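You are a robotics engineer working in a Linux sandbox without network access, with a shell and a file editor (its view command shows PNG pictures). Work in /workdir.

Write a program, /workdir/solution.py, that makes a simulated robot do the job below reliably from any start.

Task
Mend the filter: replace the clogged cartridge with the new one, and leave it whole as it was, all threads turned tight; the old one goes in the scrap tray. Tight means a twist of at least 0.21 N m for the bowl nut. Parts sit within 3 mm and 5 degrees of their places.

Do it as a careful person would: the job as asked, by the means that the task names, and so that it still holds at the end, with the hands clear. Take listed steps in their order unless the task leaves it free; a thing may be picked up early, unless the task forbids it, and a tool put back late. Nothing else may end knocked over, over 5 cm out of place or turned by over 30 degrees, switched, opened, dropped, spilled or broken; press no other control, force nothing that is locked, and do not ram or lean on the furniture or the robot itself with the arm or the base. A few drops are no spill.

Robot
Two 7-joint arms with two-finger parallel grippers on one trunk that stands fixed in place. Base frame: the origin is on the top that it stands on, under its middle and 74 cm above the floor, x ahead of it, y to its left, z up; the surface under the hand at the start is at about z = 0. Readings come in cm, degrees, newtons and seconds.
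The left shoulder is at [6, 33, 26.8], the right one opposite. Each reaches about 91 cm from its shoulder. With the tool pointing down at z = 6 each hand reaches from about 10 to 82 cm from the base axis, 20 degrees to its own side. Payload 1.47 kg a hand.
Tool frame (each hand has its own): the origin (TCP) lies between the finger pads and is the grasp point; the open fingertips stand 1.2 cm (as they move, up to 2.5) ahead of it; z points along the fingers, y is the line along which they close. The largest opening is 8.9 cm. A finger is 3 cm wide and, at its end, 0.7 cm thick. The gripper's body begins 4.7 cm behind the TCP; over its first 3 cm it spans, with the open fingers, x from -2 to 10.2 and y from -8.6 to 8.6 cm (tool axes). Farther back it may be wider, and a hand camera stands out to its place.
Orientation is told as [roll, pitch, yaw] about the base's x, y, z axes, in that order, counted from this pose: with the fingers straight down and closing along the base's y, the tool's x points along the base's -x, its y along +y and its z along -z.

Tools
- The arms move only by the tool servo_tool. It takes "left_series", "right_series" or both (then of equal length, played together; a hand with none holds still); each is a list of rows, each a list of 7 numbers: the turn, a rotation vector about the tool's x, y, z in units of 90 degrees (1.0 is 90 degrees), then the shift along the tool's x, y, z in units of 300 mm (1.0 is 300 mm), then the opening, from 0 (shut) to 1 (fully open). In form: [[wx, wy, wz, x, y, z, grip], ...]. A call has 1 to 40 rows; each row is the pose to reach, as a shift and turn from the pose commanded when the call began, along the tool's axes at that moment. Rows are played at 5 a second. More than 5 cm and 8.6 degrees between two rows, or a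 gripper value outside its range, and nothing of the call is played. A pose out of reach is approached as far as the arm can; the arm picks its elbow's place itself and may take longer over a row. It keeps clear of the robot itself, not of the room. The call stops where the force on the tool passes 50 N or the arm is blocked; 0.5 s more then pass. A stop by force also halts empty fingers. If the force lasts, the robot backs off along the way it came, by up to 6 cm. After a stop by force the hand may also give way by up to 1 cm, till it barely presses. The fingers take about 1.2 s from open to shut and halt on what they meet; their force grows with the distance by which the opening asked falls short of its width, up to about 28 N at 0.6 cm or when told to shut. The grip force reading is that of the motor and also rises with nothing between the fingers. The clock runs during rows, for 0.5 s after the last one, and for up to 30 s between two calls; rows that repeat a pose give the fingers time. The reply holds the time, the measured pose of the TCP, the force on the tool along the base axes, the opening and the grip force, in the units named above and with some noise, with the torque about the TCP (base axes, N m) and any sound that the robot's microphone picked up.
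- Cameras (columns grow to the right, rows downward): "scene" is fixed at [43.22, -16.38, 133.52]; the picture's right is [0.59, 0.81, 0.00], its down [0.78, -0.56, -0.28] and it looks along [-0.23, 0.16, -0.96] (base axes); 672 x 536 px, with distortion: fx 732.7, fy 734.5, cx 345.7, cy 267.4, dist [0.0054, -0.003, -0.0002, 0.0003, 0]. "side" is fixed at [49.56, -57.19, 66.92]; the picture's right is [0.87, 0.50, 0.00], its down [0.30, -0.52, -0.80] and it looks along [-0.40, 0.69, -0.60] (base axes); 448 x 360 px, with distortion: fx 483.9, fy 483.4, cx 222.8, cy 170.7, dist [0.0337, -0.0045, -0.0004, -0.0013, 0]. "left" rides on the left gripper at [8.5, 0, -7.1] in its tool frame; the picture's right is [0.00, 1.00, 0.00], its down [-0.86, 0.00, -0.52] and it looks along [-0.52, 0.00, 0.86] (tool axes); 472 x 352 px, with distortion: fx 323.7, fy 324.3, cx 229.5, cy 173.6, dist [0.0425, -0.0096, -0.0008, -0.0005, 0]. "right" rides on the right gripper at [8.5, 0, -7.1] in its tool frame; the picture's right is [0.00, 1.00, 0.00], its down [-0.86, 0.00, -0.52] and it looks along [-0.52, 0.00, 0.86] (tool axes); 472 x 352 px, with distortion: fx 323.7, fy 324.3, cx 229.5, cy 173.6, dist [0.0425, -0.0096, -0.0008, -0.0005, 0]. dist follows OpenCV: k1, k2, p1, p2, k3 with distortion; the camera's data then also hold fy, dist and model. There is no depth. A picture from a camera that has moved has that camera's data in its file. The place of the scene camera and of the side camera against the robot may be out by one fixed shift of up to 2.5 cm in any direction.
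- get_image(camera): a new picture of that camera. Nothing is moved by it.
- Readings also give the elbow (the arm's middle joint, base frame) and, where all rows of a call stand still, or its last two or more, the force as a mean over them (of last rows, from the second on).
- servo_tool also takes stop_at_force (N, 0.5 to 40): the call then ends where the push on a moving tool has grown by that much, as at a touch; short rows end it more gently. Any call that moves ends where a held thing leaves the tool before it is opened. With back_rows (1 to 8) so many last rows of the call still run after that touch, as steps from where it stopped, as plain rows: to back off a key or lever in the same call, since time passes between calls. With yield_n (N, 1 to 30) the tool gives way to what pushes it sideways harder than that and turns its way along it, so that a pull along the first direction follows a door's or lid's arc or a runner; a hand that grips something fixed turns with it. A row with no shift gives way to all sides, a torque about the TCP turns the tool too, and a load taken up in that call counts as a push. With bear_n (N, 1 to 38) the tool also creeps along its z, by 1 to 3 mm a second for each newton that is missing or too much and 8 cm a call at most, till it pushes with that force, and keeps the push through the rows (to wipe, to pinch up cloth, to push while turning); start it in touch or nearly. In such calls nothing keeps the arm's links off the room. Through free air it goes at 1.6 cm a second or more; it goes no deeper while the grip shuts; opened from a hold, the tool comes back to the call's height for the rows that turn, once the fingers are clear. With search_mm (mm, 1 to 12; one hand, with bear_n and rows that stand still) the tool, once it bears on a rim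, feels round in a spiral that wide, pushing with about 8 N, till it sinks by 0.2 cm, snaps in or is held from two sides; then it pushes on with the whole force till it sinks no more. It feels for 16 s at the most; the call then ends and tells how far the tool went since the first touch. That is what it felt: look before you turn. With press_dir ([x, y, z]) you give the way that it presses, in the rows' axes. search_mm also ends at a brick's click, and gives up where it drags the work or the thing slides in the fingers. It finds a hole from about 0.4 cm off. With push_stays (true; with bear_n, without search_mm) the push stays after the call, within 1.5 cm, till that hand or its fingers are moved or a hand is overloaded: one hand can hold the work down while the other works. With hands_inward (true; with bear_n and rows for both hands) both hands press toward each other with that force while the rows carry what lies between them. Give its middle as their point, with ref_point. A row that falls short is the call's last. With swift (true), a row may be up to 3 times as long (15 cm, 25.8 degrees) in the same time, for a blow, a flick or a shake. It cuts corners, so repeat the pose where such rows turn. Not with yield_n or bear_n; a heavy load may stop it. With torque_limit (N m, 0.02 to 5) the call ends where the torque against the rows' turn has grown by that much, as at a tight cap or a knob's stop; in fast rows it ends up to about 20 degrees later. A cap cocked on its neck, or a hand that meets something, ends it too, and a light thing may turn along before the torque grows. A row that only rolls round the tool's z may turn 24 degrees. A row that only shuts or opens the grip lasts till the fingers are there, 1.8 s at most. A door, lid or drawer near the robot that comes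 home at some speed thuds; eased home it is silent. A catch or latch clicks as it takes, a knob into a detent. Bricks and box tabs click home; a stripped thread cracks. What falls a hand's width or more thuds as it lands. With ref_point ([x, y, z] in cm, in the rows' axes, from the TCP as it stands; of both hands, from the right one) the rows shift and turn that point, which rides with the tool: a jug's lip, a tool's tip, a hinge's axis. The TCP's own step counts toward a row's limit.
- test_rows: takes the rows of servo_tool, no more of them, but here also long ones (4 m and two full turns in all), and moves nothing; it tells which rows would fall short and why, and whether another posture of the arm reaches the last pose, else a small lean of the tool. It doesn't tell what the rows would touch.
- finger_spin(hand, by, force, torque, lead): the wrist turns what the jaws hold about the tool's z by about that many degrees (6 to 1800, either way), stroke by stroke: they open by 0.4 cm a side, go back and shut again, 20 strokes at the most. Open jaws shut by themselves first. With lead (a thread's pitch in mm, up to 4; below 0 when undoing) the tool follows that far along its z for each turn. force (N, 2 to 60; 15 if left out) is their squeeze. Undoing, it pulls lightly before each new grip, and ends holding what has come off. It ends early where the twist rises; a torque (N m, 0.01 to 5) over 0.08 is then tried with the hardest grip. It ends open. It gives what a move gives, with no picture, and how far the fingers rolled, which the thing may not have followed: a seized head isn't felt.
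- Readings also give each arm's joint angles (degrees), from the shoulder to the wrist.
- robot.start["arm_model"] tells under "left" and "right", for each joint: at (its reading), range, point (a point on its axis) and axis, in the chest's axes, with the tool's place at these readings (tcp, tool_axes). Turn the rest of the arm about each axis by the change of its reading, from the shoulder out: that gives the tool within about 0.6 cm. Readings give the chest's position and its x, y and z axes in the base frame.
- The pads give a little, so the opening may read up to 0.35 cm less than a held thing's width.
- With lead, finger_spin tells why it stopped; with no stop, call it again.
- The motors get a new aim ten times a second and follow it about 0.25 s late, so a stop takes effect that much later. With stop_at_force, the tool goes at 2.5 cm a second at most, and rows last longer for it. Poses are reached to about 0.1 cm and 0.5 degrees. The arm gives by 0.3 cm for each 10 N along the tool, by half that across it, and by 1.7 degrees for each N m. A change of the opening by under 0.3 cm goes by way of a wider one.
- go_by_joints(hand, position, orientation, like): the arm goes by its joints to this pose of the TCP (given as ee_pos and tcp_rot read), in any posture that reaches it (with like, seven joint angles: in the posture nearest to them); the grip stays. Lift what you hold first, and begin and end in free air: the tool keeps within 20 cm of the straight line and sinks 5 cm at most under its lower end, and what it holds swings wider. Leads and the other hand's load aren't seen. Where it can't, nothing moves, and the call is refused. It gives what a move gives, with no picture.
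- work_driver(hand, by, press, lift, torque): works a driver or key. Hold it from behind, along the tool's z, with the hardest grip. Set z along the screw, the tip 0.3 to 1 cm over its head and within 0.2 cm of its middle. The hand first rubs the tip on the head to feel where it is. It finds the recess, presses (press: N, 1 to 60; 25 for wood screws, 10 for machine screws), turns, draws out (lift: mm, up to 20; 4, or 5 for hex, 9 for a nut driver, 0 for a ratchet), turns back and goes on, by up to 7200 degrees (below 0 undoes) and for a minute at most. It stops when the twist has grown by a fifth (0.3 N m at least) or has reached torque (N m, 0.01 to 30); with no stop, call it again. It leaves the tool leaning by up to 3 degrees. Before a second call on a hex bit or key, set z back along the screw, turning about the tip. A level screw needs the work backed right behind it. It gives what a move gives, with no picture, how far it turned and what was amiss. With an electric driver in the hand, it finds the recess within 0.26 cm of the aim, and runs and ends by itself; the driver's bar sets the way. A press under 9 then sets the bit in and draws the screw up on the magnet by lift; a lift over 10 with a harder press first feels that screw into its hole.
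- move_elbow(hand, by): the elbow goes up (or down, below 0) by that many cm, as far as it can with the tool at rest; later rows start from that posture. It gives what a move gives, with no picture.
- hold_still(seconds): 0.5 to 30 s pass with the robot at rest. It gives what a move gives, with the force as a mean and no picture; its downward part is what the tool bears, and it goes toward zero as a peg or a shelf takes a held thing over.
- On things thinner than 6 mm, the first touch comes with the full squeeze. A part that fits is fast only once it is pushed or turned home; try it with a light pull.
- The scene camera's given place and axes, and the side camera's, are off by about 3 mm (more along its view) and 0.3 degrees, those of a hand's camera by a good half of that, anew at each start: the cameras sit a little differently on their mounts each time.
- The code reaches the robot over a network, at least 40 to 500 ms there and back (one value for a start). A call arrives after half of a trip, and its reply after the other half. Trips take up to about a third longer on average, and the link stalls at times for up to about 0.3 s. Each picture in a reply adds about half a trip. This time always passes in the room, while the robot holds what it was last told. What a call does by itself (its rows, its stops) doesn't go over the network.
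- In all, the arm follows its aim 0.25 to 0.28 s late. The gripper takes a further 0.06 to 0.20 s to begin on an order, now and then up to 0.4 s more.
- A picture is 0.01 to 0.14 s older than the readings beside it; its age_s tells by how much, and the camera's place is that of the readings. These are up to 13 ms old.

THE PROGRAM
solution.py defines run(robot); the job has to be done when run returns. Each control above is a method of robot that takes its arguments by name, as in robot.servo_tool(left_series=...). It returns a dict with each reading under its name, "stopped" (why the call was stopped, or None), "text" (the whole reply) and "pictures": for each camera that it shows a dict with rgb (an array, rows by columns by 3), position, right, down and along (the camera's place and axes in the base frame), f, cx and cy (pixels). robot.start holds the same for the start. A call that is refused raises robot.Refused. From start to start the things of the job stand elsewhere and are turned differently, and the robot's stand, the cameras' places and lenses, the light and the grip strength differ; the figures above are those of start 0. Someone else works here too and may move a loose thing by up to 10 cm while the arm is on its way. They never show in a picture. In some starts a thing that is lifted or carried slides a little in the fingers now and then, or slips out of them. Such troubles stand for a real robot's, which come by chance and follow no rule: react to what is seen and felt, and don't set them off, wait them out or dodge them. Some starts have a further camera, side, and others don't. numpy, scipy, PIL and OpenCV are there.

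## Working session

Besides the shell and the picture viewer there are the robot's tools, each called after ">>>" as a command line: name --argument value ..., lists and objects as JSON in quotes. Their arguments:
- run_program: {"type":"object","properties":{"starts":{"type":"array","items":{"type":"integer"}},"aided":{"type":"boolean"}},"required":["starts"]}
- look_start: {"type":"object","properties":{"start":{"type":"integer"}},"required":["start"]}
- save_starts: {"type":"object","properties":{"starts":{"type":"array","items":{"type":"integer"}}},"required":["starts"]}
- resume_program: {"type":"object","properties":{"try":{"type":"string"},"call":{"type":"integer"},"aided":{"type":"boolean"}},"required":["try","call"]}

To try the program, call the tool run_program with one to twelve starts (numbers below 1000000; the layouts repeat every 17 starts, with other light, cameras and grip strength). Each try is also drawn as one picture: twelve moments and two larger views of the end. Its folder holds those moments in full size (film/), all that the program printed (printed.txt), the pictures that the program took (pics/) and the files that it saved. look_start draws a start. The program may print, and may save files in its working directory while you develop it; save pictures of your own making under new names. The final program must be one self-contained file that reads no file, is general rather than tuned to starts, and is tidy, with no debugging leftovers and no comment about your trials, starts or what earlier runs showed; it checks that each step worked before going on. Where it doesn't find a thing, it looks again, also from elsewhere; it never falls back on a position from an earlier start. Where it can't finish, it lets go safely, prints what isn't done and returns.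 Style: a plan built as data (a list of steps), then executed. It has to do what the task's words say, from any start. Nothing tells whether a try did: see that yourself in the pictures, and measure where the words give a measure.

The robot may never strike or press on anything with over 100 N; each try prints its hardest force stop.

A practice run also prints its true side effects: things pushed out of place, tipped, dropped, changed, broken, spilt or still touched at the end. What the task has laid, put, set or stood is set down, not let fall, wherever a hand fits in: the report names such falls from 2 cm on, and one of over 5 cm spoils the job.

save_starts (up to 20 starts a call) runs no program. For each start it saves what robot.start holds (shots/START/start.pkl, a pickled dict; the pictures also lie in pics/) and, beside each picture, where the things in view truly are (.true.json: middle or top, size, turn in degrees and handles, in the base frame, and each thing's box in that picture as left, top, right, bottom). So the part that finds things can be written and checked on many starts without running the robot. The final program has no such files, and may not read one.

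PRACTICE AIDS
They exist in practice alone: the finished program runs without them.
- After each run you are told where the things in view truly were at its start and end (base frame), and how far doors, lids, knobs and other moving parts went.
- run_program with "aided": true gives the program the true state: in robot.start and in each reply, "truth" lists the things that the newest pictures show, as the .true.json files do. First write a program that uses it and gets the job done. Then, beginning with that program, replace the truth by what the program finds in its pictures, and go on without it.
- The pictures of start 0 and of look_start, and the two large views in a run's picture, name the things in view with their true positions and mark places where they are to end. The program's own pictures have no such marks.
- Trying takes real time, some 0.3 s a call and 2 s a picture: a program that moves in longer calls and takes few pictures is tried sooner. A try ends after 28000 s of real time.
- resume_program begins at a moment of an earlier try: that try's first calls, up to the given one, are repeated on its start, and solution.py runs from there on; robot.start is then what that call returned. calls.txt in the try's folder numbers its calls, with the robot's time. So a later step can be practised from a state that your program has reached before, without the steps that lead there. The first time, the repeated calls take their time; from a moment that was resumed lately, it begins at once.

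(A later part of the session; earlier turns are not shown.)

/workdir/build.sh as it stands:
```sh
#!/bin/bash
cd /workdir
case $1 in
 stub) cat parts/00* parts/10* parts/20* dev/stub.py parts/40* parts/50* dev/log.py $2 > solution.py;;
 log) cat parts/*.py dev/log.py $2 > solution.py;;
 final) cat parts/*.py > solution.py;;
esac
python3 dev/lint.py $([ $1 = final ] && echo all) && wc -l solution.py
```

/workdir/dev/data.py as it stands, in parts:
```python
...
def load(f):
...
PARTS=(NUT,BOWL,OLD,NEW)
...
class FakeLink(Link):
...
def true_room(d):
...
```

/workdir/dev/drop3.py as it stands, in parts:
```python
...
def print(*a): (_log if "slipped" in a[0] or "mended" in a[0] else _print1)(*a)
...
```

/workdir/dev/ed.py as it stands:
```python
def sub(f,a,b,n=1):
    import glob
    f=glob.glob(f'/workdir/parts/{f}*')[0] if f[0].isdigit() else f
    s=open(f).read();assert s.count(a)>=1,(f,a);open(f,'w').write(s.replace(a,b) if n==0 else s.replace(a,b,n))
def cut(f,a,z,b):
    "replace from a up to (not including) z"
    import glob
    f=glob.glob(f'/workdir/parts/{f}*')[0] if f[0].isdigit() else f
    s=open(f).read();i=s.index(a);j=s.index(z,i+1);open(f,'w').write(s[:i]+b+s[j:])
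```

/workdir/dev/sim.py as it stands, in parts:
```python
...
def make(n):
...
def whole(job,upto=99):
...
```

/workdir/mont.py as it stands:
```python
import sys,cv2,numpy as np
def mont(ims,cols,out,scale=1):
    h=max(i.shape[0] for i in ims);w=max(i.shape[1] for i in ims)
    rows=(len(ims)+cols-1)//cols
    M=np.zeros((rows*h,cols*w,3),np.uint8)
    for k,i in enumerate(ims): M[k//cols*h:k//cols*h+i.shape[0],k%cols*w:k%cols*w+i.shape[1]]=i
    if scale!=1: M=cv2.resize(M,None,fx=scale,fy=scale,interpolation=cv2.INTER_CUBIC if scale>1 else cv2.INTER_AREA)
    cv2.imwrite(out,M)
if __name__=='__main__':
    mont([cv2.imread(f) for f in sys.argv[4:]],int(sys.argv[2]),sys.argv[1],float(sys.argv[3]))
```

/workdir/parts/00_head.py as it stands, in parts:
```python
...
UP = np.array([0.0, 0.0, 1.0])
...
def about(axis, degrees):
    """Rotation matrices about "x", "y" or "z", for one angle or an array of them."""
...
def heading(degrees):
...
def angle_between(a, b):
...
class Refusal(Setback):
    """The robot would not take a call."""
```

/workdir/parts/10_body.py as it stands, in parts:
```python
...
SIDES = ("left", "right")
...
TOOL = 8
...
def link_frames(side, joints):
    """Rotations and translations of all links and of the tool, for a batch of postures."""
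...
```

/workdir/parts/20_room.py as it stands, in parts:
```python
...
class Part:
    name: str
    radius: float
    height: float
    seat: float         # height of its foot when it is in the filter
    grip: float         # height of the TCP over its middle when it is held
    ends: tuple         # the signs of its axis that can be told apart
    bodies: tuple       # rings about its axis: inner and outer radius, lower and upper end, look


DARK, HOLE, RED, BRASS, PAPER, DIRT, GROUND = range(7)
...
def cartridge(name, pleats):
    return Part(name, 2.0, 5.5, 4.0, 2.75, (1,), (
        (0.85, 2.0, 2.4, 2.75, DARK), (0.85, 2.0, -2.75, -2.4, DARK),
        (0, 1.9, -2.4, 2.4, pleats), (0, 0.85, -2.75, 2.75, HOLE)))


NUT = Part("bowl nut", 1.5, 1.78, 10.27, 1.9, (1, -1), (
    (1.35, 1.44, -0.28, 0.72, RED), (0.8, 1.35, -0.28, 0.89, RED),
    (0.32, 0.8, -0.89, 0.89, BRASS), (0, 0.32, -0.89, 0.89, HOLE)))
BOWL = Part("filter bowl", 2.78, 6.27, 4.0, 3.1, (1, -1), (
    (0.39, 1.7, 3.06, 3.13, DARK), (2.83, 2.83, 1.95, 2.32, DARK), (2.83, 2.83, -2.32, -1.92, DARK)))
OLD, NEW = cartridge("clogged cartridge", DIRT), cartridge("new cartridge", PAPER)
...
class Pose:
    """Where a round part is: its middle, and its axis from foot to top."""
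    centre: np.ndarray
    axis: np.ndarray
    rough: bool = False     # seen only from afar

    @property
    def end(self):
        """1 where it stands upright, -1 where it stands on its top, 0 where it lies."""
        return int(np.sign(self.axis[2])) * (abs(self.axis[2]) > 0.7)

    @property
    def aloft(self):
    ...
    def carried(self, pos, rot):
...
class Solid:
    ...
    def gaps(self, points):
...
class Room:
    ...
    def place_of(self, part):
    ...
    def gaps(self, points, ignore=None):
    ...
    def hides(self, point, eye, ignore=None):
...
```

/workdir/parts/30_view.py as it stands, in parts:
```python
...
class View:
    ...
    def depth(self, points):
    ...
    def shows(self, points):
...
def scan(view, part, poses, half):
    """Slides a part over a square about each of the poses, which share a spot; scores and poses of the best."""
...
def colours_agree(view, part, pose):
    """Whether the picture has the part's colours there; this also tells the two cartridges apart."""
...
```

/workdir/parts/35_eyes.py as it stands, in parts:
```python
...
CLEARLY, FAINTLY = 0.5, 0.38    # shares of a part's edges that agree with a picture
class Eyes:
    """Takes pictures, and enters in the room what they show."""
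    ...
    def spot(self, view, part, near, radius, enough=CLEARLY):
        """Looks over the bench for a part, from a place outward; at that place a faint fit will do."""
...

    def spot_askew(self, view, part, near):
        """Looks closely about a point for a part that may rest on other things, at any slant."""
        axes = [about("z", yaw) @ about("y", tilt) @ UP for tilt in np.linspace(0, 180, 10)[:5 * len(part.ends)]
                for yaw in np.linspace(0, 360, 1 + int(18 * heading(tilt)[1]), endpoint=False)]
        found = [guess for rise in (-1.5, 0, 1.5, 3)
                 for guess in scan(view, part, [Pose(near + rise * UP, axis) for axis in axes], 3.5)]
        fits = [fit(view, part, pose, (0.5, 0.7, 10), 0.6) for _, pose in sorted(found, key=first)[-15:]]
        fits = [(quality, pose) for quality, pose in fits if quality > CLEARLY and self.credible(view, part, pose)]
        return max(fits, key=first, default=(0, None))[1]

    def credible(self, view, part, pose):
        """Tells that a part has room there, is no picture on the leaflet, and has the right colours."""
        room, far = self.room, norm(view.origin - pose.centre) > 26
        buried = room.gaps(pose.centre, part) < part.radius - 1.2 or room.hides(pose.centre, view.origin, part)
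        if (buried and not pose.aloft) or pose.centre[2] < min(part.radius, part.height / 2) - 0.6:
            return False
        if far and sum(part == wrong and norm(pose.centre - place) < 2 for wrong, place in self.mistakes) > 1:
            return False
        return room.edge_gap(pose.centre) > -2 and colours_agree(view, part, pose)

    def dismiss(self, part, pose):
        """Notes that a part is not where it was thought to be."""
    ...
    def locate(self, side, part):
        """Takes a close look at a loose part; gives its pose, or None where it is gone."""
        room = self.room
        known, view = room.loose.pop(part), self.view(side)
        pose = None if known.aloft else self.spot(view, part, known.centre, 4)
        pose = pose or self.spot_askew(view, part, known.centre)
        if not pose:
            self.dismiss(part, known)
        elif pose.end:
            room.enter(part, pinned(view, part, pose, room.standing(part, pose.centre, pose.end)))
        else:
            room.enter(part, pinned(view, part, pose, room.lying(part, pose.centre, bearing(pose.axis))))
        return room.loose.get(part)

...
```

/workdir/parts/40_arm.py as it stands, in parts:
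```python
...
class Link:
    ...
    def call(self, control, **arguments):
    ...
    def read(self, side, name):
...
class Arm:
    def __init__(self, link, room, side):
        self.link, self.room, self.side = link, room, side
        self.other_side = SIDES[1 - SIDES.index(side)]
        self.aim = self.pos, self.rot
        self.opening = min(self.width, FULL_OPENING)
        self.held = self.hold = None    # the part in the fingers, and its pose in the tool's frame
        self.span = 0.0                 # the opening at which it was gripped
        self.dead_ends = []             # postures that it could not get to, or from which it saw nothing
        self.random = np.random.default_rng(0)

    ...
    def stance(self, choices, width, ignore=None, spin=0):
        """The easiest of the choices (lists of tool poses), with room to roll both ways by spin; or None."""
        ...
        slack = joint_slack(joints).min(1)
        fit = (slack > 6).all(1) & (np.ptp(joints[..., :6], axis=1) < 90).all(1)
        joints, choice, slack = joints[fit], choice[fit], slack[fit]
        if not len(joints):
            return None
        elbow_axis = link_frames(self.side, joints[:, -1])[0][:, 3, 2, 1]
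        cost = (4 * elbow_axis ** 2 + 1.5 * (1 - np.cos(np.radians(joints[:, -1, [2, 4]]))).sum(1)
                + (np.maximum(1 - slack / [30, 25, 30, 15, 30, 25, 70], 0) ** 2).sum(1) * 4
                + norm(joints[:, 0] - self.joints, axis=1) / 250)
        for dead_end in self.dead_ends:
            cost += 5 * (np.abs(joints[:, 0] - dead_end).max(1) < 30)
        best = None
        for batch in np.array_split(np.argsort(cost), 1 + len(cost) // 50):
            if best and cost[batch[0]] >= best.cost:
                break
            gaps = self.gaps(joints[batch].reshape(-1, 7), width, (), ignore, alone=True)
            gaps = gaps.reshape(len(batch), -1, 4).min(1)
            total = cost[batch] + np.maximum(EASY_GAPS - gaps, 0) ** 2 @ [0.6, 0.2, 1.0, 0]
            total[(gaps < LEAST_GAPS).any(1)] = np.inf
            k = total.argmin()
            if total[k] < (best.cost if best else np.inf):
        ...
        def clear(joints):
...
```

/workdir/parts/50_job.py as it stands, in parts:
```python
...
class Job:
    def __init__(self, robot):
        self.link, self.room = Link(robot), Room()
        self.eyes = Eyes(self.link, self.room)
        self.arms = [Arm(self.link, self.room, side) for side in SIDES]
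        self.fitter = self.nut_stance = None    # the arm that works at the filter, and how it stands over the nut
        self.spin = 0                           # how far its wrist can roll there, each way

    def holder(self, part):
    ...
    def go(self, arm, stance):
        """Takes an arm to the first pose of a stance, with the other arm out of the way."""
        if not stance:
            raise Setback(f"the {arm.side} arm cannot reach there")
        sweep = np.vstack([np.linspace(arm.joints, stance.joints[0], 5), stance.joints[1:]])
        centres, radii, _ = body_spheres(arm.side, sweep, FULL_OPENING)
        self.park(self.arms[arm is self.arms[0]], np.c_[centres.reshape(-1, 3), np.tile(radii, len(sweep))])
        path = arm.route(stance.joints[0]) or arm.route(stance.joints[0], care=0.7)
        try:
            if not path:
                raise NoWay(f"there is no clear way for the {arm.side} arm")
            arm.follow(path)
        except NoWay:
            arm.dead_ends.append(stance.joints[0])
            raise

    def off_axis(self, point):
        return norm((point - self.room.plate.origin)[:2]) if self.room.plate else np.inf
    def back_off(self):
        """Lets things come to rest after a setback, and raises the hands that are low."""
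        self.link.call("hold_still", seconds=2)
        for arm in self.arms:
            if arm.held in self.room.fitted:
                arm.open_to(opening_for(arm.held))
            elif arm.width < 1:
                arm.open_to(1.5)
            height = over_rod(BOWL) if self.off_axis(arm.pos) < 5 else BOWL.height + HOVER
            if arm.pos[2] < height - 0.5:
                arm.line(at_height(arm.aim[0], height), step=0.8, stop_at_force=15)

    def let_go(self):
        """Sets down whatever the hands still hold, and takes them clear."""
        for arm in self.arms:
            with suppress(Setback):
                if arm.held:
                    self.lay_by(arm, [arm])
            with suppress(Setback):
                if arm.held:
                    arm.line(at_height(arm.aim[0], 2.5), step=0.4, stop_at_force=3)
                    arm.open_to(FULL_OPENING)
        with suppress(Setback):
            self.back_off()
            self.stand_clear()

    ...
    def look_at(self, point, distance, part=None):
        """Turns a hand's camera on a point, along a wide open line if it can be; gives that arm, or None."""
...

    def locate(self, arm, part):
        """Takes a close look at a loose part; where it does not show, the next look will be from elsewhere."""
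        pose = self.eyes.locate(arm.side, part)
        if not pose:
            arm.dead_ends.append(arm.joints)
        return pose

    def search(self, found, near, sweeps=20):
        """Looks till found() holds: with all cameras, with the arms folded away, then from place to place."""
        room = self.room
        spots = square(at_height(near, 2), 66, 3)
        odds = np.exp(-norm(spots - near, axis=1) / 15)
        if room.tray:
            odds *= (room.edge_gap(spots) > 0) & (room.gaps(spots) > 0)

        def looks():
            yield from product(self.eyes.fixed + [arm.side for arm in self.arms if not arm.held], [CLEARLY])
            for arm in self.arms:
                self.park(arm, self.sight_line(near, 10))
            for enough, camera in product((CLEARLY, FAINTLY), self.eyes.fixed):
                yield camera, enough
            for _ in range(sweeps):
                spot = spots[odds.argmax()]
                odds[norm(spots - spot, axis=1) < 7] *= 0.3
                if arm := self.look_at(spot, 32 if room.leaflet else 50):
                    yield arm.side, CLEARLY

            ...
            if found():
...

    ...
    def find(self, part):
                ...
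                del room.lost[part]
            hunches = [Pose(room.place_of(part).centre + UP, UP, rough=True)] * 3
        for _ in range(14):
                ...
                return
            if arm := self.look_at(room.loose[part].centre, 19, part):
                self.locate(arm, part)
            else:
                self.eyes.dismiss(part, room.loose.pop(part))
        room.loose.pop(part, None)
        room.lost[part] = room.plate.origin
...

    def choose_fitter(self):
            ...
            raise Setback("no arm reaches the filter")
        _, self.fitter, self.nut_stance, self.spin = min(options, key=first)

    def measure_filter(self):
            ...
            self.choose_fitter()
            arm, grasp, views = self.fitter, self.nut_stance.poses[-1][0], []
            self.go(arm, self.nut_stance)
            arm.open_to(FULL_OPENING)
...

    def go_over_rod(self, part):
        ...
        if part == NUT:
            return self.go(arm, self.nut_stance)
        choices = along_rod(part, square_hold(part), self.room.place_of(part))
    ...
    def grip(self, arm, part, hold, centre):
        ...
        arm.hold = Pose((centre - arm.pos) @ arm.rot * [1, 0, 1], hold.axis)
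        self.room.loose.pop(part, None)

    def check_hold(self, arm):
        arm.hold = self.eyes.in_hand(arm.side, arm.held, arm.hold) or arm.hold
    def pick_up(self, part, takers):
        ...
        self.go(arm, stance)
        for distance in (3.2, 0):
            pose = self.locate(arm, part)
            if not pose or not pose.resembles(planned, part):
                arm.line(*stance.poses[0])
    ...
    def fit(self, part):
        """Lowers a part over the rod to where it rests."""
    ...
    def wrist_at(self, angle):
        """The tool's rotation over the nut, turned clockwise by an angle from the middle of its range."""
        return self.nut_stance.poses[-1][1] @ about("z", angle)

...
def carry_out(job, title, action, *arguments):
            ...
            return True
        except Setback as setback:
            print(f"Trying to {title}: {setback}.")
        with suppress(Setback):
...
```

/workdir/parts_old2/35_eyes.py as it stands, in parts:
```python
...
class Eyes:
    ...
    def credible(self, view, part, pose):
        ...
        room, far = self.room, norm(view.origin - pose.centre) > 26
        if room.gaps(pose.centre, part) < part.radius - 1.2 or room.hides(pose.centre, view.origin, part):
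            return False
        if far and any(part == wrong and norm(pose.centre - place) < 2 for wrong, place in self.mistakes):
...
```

View /workdir/v/a.png

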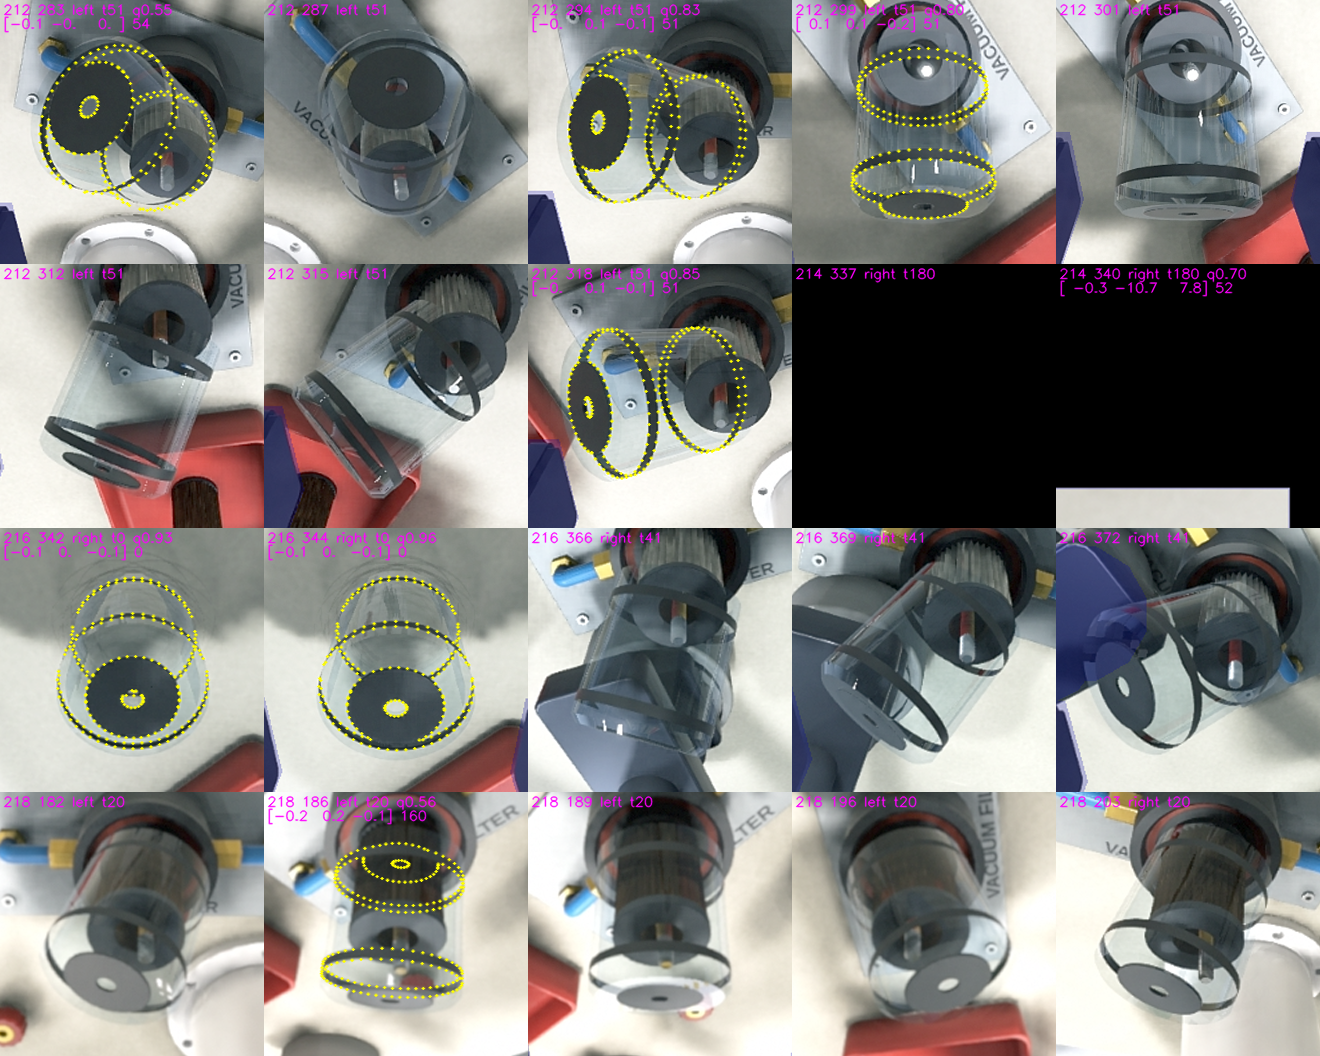

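```bash
cd /workdir && cat > dev/askew.py <<'E'
exec(open('dev/data.py').read())
import re
def views(run,part):
    L=open(f'runs/{run}/log.txt').read().split('\n');mt={}
    for i,l in enumerate(L):
        if l.startswith('   nut'): x=np.array(re.findall(r'-?[\d.]+',l),float);mt={L[i-1].split()[3]:x[3:]}
        if l.startswith('   locate') and part.name[:7].strip() in l and mt:
            n,_,_,cam=L[i-1].split()[:4];d=load(f'runs/{run}/v{int(n):04d}_{cam}.pkl');room=true_room(d);room.plate.origin=x[:3];room.fitted.discard(part);room.loose.pop(part,None)
            e=Eyes(FakeLink(d),room);e.mounts.update(mt);yield n,d,e,e.view(cam),l
E
cat > /tmp/t.py <<'E'
exec(open('dev/askew.py').read())
for run,part in (('027_start212',BOWL),('027_start216',BOWL),('027_start218',BOWL),('027_start214',NEW)):
    for n,d,e,view,l in views(run,part):
        t=d['truth'][part.name];c=np.array(t['centre']);near=e.room.place_of(part).centre+UP
        if (c[2]<5 and part==BOWL) or not view.shows(near[None])[0]: continue
        axes = [about("z", yaw) @ about("y", tilt) @ UP for tilt in np.linspace(0, 180, 10)[:5 * len(part.ends)] for yaw in np.linspace(0, 360, 1 + int(18 * heading(tilt)[1]), endpoint=False)]
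        found = [guess for rise in (-1.5, 0, 1.5, 3) for guess in scan(view, part, [Pose(near + rise * UP, axis) for axis in axes], 3.5)]
        fits = sorted([fit(view, part, pose, (0.5, 0.7, 10), 0.6) for _, pose in sorted(found, key=first)[-15:]],key=first)[::-1]
        good=[f for f in fits if norm(f[1].centre-c)<.6 and abs(angle_between(f[1].axis,UP)-t['tilt'])<8];bad=[f for f in fits if not any(f is g for g in good)]
        s=lambda f:f'q{f[0][0]:.2f} col{int(colours_agree(view,part,f[0][1]))} t{angle_between(f[0][1].axis,UP):.0f} {(f[0][1].centre-e.room.plate.origin).round(1)}' if f else '-'
        print(run[-3:],n,'None' in l,'t',t['tilt'],'good',s(good),'| bad',s(bad))
E
python3 /tmp/t.py
```

```text
212 283 False t 51 good q0.48 col1 t55 [ 1.4  2.1 10.8] | bad q0.28 col1 t42 [-1.2 -1.   8.2]
212 287 True t 51 good q0.47 col1 t57 [ 1.6  2.1 10.4] | bad q0.35 col1 t35 [1.4 2.6 8.2]
212 294 False t 51 good - | bad q0.30 col1 t42 [-1.4 -0.1  8. ]
212 299 False t 51 good q0.79 col1 t51 [ 1.7  2.2 10.5] | bad q0.29 col0 t102 [1.7 1.9 6.7]
212 301 True t 51 good q0.30 col1 t58 [ 1.4  2.3 10.8] | bad q0.37 col0 t75 [ 1.4  1.8 11.1]
212 312 True t 51 good q0.25 col1 t57 [ 1.4  2.1 11.2] | bad q0.32 col1 t16 [-0.1 -1.1  9.2]
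212 315 True t 51 good - | bad q0.31 col1 t108 [1.5 3.4 9.7]
212 318 False t 51 good q0.85 col1 t51 [ 1.5  2.2 10.6] | bad q0.65 col1 t129 [ 1.5  2.2 10.6]
212 323 False t 51 good q0.32 col1 t58 [ 1.9  2.3 10.3] | bad q0.28 col0 t98 [0.5 0.2 6.8]
212 325 True t 51 good q0.29 col0 t57 [ 1.3  2.3 10.9] | bad q0.33 col1 t120 [2.1 3.1 9.7]
212 333 True t 51 good q0.40 col1 t54 [ 1.4  2.1 11.1] | bad q0.39 col1 t54 [2.5 3.3 9.5]
212 341 True t 51 good - | bad q0.30 col0 t59 [0.7 1.9 6.2]
212 344 False t 51 good q0.56 col1 t56 [ 1.3  2.1 10.7] | bad q0.41 col1 t38 [1.7 2.4 9.8]
212 352 True t 51 good q0.49 col1 t56 [ 1.6  2.1 10.3] | bad q0.31 col1 t35 [1.2 2.6 8.3]
212 361 True t 51 good - | bad q0.32 col1 t23 [-0.7  0.9  6.9]
212 369 True t 51 good - | bad q0.40 col1 t35 [2.1 2.3 9.8]
212 372 False t 51 good q0.88 col1 t51 [ 1.6  2.  10.4] | bad q0.29 col1 t118 [-0.   0.1  6.6]
212 382 False t 51 good q0.75 col1 t51 [ 1.7  2.2 10.5] | bad q0.32 col1 t53 [1.8 2.4 9.9]
212 384 True t 51 good q0.25 col1 t56 [ 1.7  1.9 11. ] | bad q0.40 col0 t75 [ 1.4  1.7 11.1]
212 393 True t 46 good - | bad q0.32 col0 t119 [-0.2  1.2  8.2]
212 402 False t 46 good q0.84 col1 t45 [ 0.5  2.1 10.3] | bad q0.36 col1 t41 [1.4 1.7 9.7]
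212 410 False t 46 good q0.45 col1 t39 [ 0.6  2.5 10.1] | bad q0.43 col1 t56 [0.6 2.1 9.9]
212 412 False t 46 good - | bad q0.40 col1 t126 [ 0.7  2.3 10.3]
216 366 True t 41 good - | bad q0.29 col0 t81 [ 0.4 -0.2  6.7]
216 369 True t 41 good - | bad q0.29 col1 t16 [0.2 0.5 8. ]
216 372 True t 41 good - | bad q0.28 col1 t103 [0.5 1.2 9.6]
216 391 True t 41 good - | bad q0.30 col0 t63 [0.7 0.1 6.8]
216 535 True t 41 good - | bad q0.24 col1 t140 [ 0.6 -0.7  6.7]
216 693 True t 41 good - | bad q0.35 col1 t22 [0.7 0.5 6.6]
216 700 True t 41 good - | bad q0.29 col1 t58 [0.4 0.  6.5]
216 703 True t 41 good - | bad q0.27 col0 t116 [-0.6 -2.2  9.6]
218 182 True t 20 good - | bad q0.28 col0 t24 [0.8 0.6 9.8]
218 186 False t 20 good - | bad q0.56 col1 t160 [-0.6  0.8  8.6]
218 189 True t 20 good - | bad q0.38 col1 t61 [ 0.4 -0.2  9.4]
218 196 True t 20 good - | bad q0.30 col1 t117 [-0.4  0.6  6.8]
218 203 True t 20 good q0.29 col1 t19 [-0.7  0.7  8.3] | bad q0.31 col1 t60 [1.4 1.2 9.9]
218 206 True t 20 good q0.39 col1 t18 [-0.5  0.5  8.7] | bad q0.35 col1 t19 [0.3 1.7 9.5]
218 368 False t 20 good q0.65 col1 t20 [-0.6  0.6  8.6] | bad q0.27 col0 t85 [0.1 1.5 7. ]
218 375 True t 20 good - | bad q0.35 col1 t16 [-0.5  0.3  9.6]
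218 383 False t 20 good q0.66 col1 t20 [-0.6  0.6  8.6] | bad q0.27 col1 t39 [0.3 0.6 8.2]
218 386 False t 20 good q0.47 col1 t20 [-0.4  0.7  8.7] | bad q0.35 col1 t18 [-0.2  0.7  9.4]
218 388 False t 20 good q0.59 col1 t20 [-0.5  0.6  8.6] | bad q0.37 col1 t157 [-0.1  0.8  9.3]
214 337 True t 180 good - | bad q0.39 col1 t20 [0.6 1.1 6.5]
214 340 False t 180 good - | bad q0.69 col1 t52 [3.5 3.8 9.2]
```

```bash
cd /workdir && cat > /tmp/t2.py <<'E'
exec(open('dev/data.py').read())
seen=set()
for f in sorted(glob.glob('runs/02[467]*/v*.pkl')):
    d=pickle.load(open(f,'rb'));r=f.split('/')[1]
    if r not in seen: seen.add(r);o=np.array(d['truth']['bowl nut']['centre'])
    for p in PARTS:
        t=d['truth'].get(p.name)
        if not t: continue
        k=(r[-3:],p.name[:6],t['tilt'],round(norm((t['centre']-o)[:2]),1),round(t['centre'][2]-p.seat-p.height/2,1))
        held=any(d['reading'][s+'_finger_force']>10 for s in SIDES)
        odd=t['centre'][2]>4.5 and (k[2]%180>3 or k[4]>.7 or k[3]>.3) or 4<k[2]%90<86
        if odd and not held and k not in seen and t['centre'][2]>0: seen.add(k);print(*k)
E
python3 /tmp/t2.py
```

```text
204 filter 21 0.9 1.6
204 new ca 174 0.3 0.2
206 filter 21 0.8 1.6
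206 clogge 6 0.2 0.2
212 clogge 0 0.5 0.8
212 filter 51 2.6 3.6
212 filter 46 2.3 3.5
212 new ca 5 0.3 0.2
214 filter 6 0.2 0.5
214 filter 17 0.5 1.8
215 filter 42 2.2 3.4
215 filter 97 8.8 -4.0
216 filter 41 2.1 3.4
218 filter 20 0.7 1.6
218 clogge 5 0.2 0.2
```

```bash
cd /workdir && cat > /tmp/e.py <<'E'
exec(open('dev/ed.py').read())
sub('20','''    bodies: tuple       # rings about its axis: inner and outer radius, lower and upper end, look
''','''    bodies: tuple       # rings about its axis: inner and outer radius, lower and upper end, look
    perches: tuple      # ways to rest askew on the filter: slant, distance from the rod, rise over its place
''')
sub('20','''(0, 0.85, -2.75, 2.75, HOLE)))''','''(0, 0.85, -2.75, 2.75, HOLE)), ((0, 0.5, 0.8), (6, 0.3, 0.2)))''')
sub('20','''(0, 0.32, -0.89, 0.89, HOLE)))''','''(0, 0.32, -0.89, 0.89, HOLE)), ((0, 2.1, 0), (180, 2.1, 0)))''')
sub('20','''(2.83, 2.83, -2.32, -1.92, DARK)))''','''(2.83, 2.83, -2.32, -1.92, DARK)),
    ((6, 0.2, 0.5), (12, 0.4, 1.7), (20, 0.8, 1.6), (42, 2.15, 3.4), (50, 2.55, 3.6)))''')
cut('35','    def spot_askew','    def credible','''    def spot_perched(self, view, part):
        """Looks for a part that has fallen on the filter and stayed there."""
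        place = self.room.place_of(part).centre
        guesses = [Pose(np.array([out, 0, rise]), about("y", slant) @ UP).carried(place, about("z", yaw))
                   for slant, out, rise in part.perches for yaw in range(0, 360, 8)]
        quality, pose = max((fit(view, part, guess, (0.15, 0.15, 3), 0.4) for guess in guesses), key=first)
        return pose if quality > (FAINTLY + 0.04 if part == BOWL else CLEARLY) else None

''')
sub('35','''        buried = room.gaps(pose.centre, part) < part.radius - 1.2 or room.hides(pose.centre, view.origin, part)
        if (buried and not pose.aloft) or pose.centre[2] < min(part.radius, part.height / 2) - 0.6:
''','''        if room.gaps(pose.centre, part) < part.radius - 1.2 or room.hides(pose.centre, view.origin, part):
''')
sub('35','''        pose = None if known.aloft else self.spot(view, part, known.centre, 4)
        pose = pose or self.spot_askew(view, part, known.centre)
''','''        pose = self.spot_perched(view, part) if known.aloft else self.spot(view, part, known.centre, 4)
''')
cut('50','    def locate(self, arm','    def search(self','')
sub('50','''            if arm := self.look_at(room.loose[part].centre, 19, part):
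                self.locate(arm, part)
            else:
                self.eyes.dismiss(part, room.loose.pop(part))
''','''            arm = self.look_at(room.loose[part].centre, 19, part)
            if not arm:
                self.eyes.dismiss(part, room.loose.pop(part))
            elif not self.eyes.locate(arm.side, part):
                arm.dead_ends.append(arm.joints)
''')
sub('50','''        for distance in (3.2, 0):
            pose = self.locate(arm, part)
''','''        arm.dead_ends.append(stance.joints[0])
        for distance in (3.2, 0):
            pose = planned if planned.aloft else self.eyes.locate(arm.side, part)
''')
sub('50','''        self.room.loose.pop(part, None)

    def check_hold''','''        arm.dead_ends.clear()
        self.room.loose.pop(part, None)

    def check_hold''')
sub('40','# postures that it could not get to, or from which it saw nothing','# postures that have led to nothing since its last grip')
sub('50','''        """Lets things come to rest after a setback, and raises the hands that are low."""
        self.link.call("hold_still", seconds=2)
''','''        """After a setback: lets things come to rest, doubts their places, and raises the hands that are low."""
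        self.link.call("hold_still", seconds=2)
        for pose in self.room.loose.values():
            pose.rough = True
''')
sub('20','# seen only from afar','# not yet borne out by a close look')
E
python3 /tmp/e.py; cat > /tmp/t.py <<'E'
exec(open('dev/askew.py').read())
for run,part in (('027_start212',BOWL),('027_start216',BOWL),('027_start218',BOWL),('027_start215',BOWL),('027_start214',BOWL),('027_start214',NEW),('027_start215',NEW),('027_start216',NEW),('027_start212',OLD),('027_start212',NUT),('027_start217',NUT)):
    print('\n',run[-3:],part.name,end=': ')
    for n,d,e,view,l in views(run,part):
        t=d['truth'][part.name];c=np.array(t['centre']);place=e.room.place_of(part).centre
        if not view.shows(place[None]+UP)[0] or not 17<view.depth(place+UP)<21: continue
        g=[Pose(np.array([out, 0, rise]), about("y", slant) @ UP).carried(place, about("z", yaw)) for slant, out, rise in part.perches for yaw in range(0, 360, 8)]
        q,p=max((fit(view, part, x, (0.15, 0.15, 3), 0.4) for x in g), key=first)
        print(f'{n}:'+('abs' if c[2]<5 else 'ok' if norm(p.centre-c)<.5 and abs(angle_between(p.axis,UP)-t['tilt'])<5 else 'BAD')+f'{q:.2f}',end=' ')
E
time python3 /tmp/t.py
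```

```text
 212 filter bowl: 283:ok0.81 287:ok0.77 294:ok0.83 299:ok0.79 312:ok0.78 315:ok0.70 318:ok0.85 323:ok0.85 333:ok0.77 341:ok0.89 344:ok0.22 352:ok0.69 361:ok0.80 369:ok0.66 372:ok0.88 382:ok0.75 393:ok0.79 402:ok0.84 412:ok0.86 
 216 filter bowl: 366:ok0.61 369:ok0.61 372:ok0.69 693:ok0.65 700:ok0.40 703:BAD0.26 
 218 filter bowl: 182:ok0.63 186:ok0.68 189:ok0.64 196:ok0.59 203:ok0.67 206:ok0.69 368:ok0.66 375:ok0.49 383:ok0.66 386:ok0.52 
 215 filter bowl: 215:ok0.79 219:ok0.67 239:abs0.24 242:abs0.23 249:abs0.19 
 214 filter bowl: 191:ok0.70 196:ok0.64 
 214 new cartridge: 337:abs0.17 340:abs0.16 
 215 new cartridge: 350:abs0.15 355:abs0.14 
 216 new cartridge: 
 212 clogged cartridge: 182:ok0.69 185:ok0.66 
 212 bowl nut: 464:abs0.08 467:abs0.10 470:abs0.09 617:abs0.11 621:abs0.07 624:abs0.08 
 217 bowl nut: 276:abs0.10 279:abs0.09 282:abs0.07 
real	4m58.754s
user	4m58.468s
sys	0m0.137s
```

```bash
cd /workdir && cat > /tmp/e.py <<'E'
exec(open('dev/ed.py').read())
sub('35','quality > (FAINTLY + 0.04 if part == BOWL else CLEARLY) else','quality > FAINTLY else')
sub('50','rough=True)] * 3','rough=True)] * 2')
E
python3 /tmp/e.py; cat > dev/t_carry.py <<'E'
exec(open('dev/sim.py').read())
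_f=Arm.follow;OUT=[]
def _follow(self,path):
    if self.held and len(path)>1:
        Q=np.vstack([np.linspace(a,b,20) for a,b in zip(path,path[1:])]);R,P=link_frames(self.side,Q);P=P[:,TOOL]
        OUT.append(f'{self.held.name[0]}{self.side[0]} {norm(np.diff(P,axis=0),axis=1).sum():.0f}/{P[:,2].max():.0f}/{np.degrees(np.arccos(np.clip(-R[:,TOOL,2,2],-1,1))).max():.0f}'+(f' {path[0].round()}{path[-1].round()}' if os.environ.get('V') and P[:,2].max()>30 else ''))
    return _f(self,path)
Arm.follow=_follow
for n in map(int,sys.argv[1:]):
    OUT.clear();t=time.process_time();job=make(n);ok=whole(job);print(n,ok,job.room.plate.origin[:2].round(),'|'.join(OUT),f'cpu{time.process_time()-t:.0f}',flush=True)
E
export OMP_NUM_THREADS=1; python3 dev/t_carry.py 0 1 2 3 4 5 6 7 8 > /tmp/a & python3 dev/t_carry.py 9 10 11 12 13 14 15 16 > /tmp/b; wait; cat /tmp/a /tmp/b
```

```text
0 True [16.  5.] bl 31/17/12|fl 22/20/0|cl 24/20/0|nl 71/31/60|fl 23/22/0|bl 97/53/60 cpu11
1 True [45. 11.] bl 43/25/22|fl 19/20/0|cl 27/23/15|nl 40/21/14|fl 19/20/0|bl 20/19/6 cpu8
2 True [16. 15.] br 18/17/1|fr 21/20/0|cr 23/20/3|nr 16/20/3|fr 53/26/22|br 18/17/0 cpu6
3 True [ 19. -25.] bl 18/17/2|fl 26/25/12|cl 31/26/20|nr 24/16/0|nl 21/20/0|fl 45/21/17|bl 19/18/2 cpu11
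4 True [ 24. -30.] bl 22/17/2|fl 29/20/0|cl 24/20/1|nr 132/45/67|nl 39/20/0|fl 28/20/0|bl 22/18/1 cpu9
5 True [45. 11.] bl 45/23/19|fl 37/20/18|cl 27/23/15|nl 11/20/0|fl 38/25/22|bl 21/18/2 cpu9
6 True [45. 11.] br 20/17/2|fr 22/20/1|cr 20/20/1|nr 23/20/0|fr 23/22/1|br 19/17/1 cpu6
7 True [31. 25.] br 17/17/1|fr 23/20/1|cr 22/20/1|cl 46/16/8|nr 13/20/0|fr 23/22/2|br 17/17/0 cpu8
8 True [ 24. -30.] bl 18/17/2|fl 23/20/0|cl 24/20/1|nr 66/19/10|nl 34/20/1|fl 23/20/0|bl 22/20/1 cpu7
9 True [16. 20.] br 19/17/1|fr 24/20/0|cr 23/20/1|nr 14/20/1|fr 24/20/0|br 19/17/1 cpu7
10 True [45. 11.] bl 18/17/1|fl 82/23/17|cl 27/23/15|nl 17/20/0|fl 32/20/20|bl 24/20/10 cpu8
11 True [ 24. -30.] bl 17/17/1|fl 23/20/1|cl 24/20/1|nr 78/30/57|nl 17/20/0|fl 22/21/1|bl 17/18/1 cpu8
12 True [ 9. -5.] bl 24/19/10|fl 21/20/0|cl 61/28/55|nl 16/20/2|fl 20/20/0|bl 17/18/1 cpu11
13 True [16. 10.] bl 42/17/21|fl 18/20/1|cl 24/20/4|nl 23/21/0|fl 18/20/0|bl 95/51/52 cpu8
14 True [ 19. -25.] bl 19/17/2|fl 31/20/3|cl 38/30/25|nr 150/52/80|nl 41/21/14|fl 31/20/3|bl 19/17/2 cpu14
15 True [45. 11.] bl 19/17/0|fl 61/21/5|cl 27/23/15|nl 38/20/18|fl 46/29/21|bl 55/33/29 cpu8
16 True [ 19. -25.] bl 28/21/18|fl 47/21/2|cl 46/23/11|nr 32/16/0|nl 13/20/0|fl 43/20/9|bl 19/17/2 cpu17
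```

```bash
cd /workdir && sed -i 's/and P\[:,2\].max()>30 else/and norm(np.diff(P,axis=0),axis=1).sum()>45 else/; s/{path\[0\].round()}{path\[-1\].round()}/{path[0].astype(int).tolist()}{path[-1].astype(int).tolist()}/' dev/t_carry.py; export OMP_NUM_THREADS=1 V=1; python3 dev/t_carry.py 0 2 4 8 10 > /tmp/a & python3 dev/t_carry.py 11 12 13 14 15 > /tmp/b; wait; cat /tmp/a /tmp/b | tr '|' '\n' | grep -E 'True|\]\[' | sed 's/, /,/g'
```

```text
0 True [16.  5.] bl 31/17/12
nl 71/31/60 [130,-42,-36,165,150,-55,0][69,-33,0,152,0,60,0]
bl 97/53/60 [-72,8,118,145,-11,39,10][69,-30,0,155,0,55,-30] cpu10
2 True [16. 15.] br 18/17/1
fr 53/26/22 [95,13,4,116,-1,49,-19][57,5,21,114,-2,60,-20]
4 True [ 24. -30.] bl 22/17/2
nr 132/45/67 [28,-30,-54,152,148,-51,29][40,13,3,118,-1,48,30]
8 True [ 24. -30.] bl 18/17/2
nr 66/19/10 [-17,-59,-43,169,-40,67,49][29,6,9,127,-1,46,40]
10 True [45. 11.] bl 18/17/1
fl 82/23/17 [131,10,-104,123,12,59,49][21,-35,-3,164,-2,50,50]
11 True [ 24. -30.] bl 17/17/1
nr 78/30/57 [40,-29,-55,151,148,-50,39][19,-20,0,155,0,44,50]
12 True [ 9. -5.] bl 24/19/10
cl 61/28/55 [103,-15,-17,137,-5,57,40][138,-35,-42,158,150,-52,0]
13 True [16. 10.] bl 42/17/21
bl 95/51/52 [-64,7,112,143,-10,39,40][71,-43,-5,162,-4,60,-30] cpu9
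14 True [ 19. -25.] bl 19/17/2
nr 150/52/80 [27,-33,-47,156,148,-51,-10][85,28,-56,111,28,55,0]
15 True [45. 11.] bl 19/17/0
fl 61/21/5 [-72,10,105,123,-12,59,98][41,-28,8,160,5,48,90]
fl 46/29/21 [50,-28,-1,160,-1,47,80][131,10,-105,123,12,59,80]
bl 55/33/29 [70,3,-62,138,4,39,79][-59,11,91,126,-13,54,30] cpu7
```

```bash
cd /workdir && cat > /tmp/e.py <<'E'
exec(open('dev/ed.py').read())
sub('40','''                + norm(joints[:, 0] - self.joints, axis=1) / 250)
''','''                + norm(joints[:, 0] - self.joints, axis=1) / 250)
        if self.held or self.home:
            haul = joints[:, 0] - (self.joints if self.held else self.home.joints[0])
            cost += np.maximum(norm(haul[:, :6], axis=1) - 50, 0) / 35
''')
sub('40','''        self.dead_ends = []  ''','''        self.home = None                # its stance over the nut, if it is the arm that works at the filter
        self.dead_ends = []  ''')
sub('50','''        self.fitter = self.nut_stance = None    # the arm that works at the filter, and how it stands over the nut
        self.spin = 0                           # how far its wrist can roll there, each way
''','''        self.fitter = None      # the arm that works at the filter
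        self.spin = 0           # how far its wrist can roll there, each way
''')
sub('50','''        for arm in self.arms:
            errands =''','''        for arm in self.arms:
            arm.home = None
            errands =''')
sub('50','_, self.fitter, self.nut_stance, self.spin =','_, self.fitter, self.fitter.home, self.spin =')
sub('50','''self.fitter, self.nut_stance.poses[-1][0], []
            self.go(arm, self.nut_stance)''','''self.fitter, self.fitter.home.poses[-1][0], []
            self.go(arm, arm.home)''')
sub('50','return self.go(arm, self.nut_stance)','return self.go(arm, arm.home)')
sub('50','return self.nut_stance.poses','return self.fitter.home.poses')
E
python3 /tmp/e.py; grep -n nut_stance parts/*; export OMP_NUM_THREADS=1; python3 dev/t_carry.py 0 1 2 3 4 5 6 7 8 > /tmp/a & python3 dev/t_carry.py 9 10 11 12 13 14 15 16 > /tmp/b; wait; cat /tmp/a /tmp/b
```

```text
0 True [16.  5.] bl 19/17/3|fl 20/20/0|cl 24/20/0|nl 56/26/55|fl 20/20/0|bl 19/17/5 cpu9
1 True [45. 11.] bl 18/17/3|fl 19/20/0|cl 28/24/13|nl 30/20/15|fl 19/20/0|bl 19/17/3 cpu8
2 True [16. 15.] br 18/17/1|fr 21/20/0|cr 23/20/1|nr 16/20/3|fr 53/26/22|br 18/17/0 cpu8
3 True [ 19. -25.] bl 18/17/2|fl 39/20/6|cl 24/20/7|nr 24/16/0|nl 21/20/0|fl 26/24/19|bl 19/18/2 cpu10
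4 True [ 24. -30.] bl 22/17/0|fl 28/20/0|cl 24/20/1|nr 130/43/65|nl 39/20/0|fl 28/20/0|bl 22/18/1 cpu11
5 True [45. 11.] bl 20/17/2|fl 21/20/1|cl 28/24/13|nl 11/20/0|fl 21/21/0|bl 20/17/1 cpu10
6 True [45. 11.] br 19/17/1|fr 22/20/1|cr 20/20/1|nr 23/20/0|fr 23/22/1|br 19/17/1 cpu6
7 True [31. 25.] br 17/17/1|fr 23/20/1|cr 22/20/1|cl 46/16/8|nr 13/20/0|fr 22/22/1|br 17/17/1 cpu8
8 True [ 24. -30.] bl 18/17/2|fl 23/20/0|cl 24/20/1|nr 66/19/10|nl 33/20/1|fl 23/20/0|bl 19/18/1 cpu8
9 True [16. 20.] br 19/17/1|fr 24/20/0|cr 23/20/1|nr 14/20/1|fr 24/20/1|br 19/17/1 cpu9
10 True [45. 11.] bl 18/17/1|fl 22/21/3|cl 28/24/13|nl 17/21/0|fl 22/21/3|bl 19/18/4 cpu8
11 True [ 24. -30.] bl 17/17/1|fl 23/20/1|cl 24/20/1|nr 78/30/57|nl 17/20/0|fl 22/21/1|bl 17/18/1 cpu8
12 True [ 9. -5.] bl 24/19/10|fl 21/20/0|cl 61/28/55|nl 16/20/2|fl 21/20/0|bl 19/18/0 cpu12
13 True [16. 10.] bl 22/17/2|fl 18/20/1|cl 24/20/4|nl 23/21/0|fl 18/20/0|bl 22/17/6 cpu8
14 True [ 19. -25.] bl 23/21/0|fl 31/20/3|cl 24/20/7|nr 18/16/1|nl 15/20/1|fl 31/20/3|bl 19/17/1 cpu16
15 True [45. 11.] bl 19/17/0|fl 23/21/4|cl 29/25/13|nl 18/21/13|fl 23/21/4|bl 24/17/10 cpu6
16 True [ 19. -25.] bl 49/17/6|fl 45/21/2|cl 24/20/7|nr 31/13/1|nl 13/20/0|fl 52/30/9|bl 19/17/1 cpu14
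```

```bash
cd /workdir && cat > /tmp/e.py <<'E'
exec(open('dev/ed.py').read())
sub('00','''    """The robot would not take a call."""

''','''    """The robot would not take a call."""


TROUBLES = (Setback, ArithmeticError, LookupError, ValueError, cv2.error)

''')
s=open('parts/50_job.py').read().replace('suppress(Setback)','suppress(TROUBLES)').replace('''except Setback as setback:
            print(f"Trying to {title}: {setback}.")''','''except TROUBLES as trouble:
            print(f"Trying to {title}: {trouble}.")''');open('parts/50_job.py','w').write(s)
E
python3 /tmp/e.py; ./build.sh log; rm -rf runs/0{0,1}*/pics runs/02[0-6]*/pics
```

```text
1866 solution.py
```

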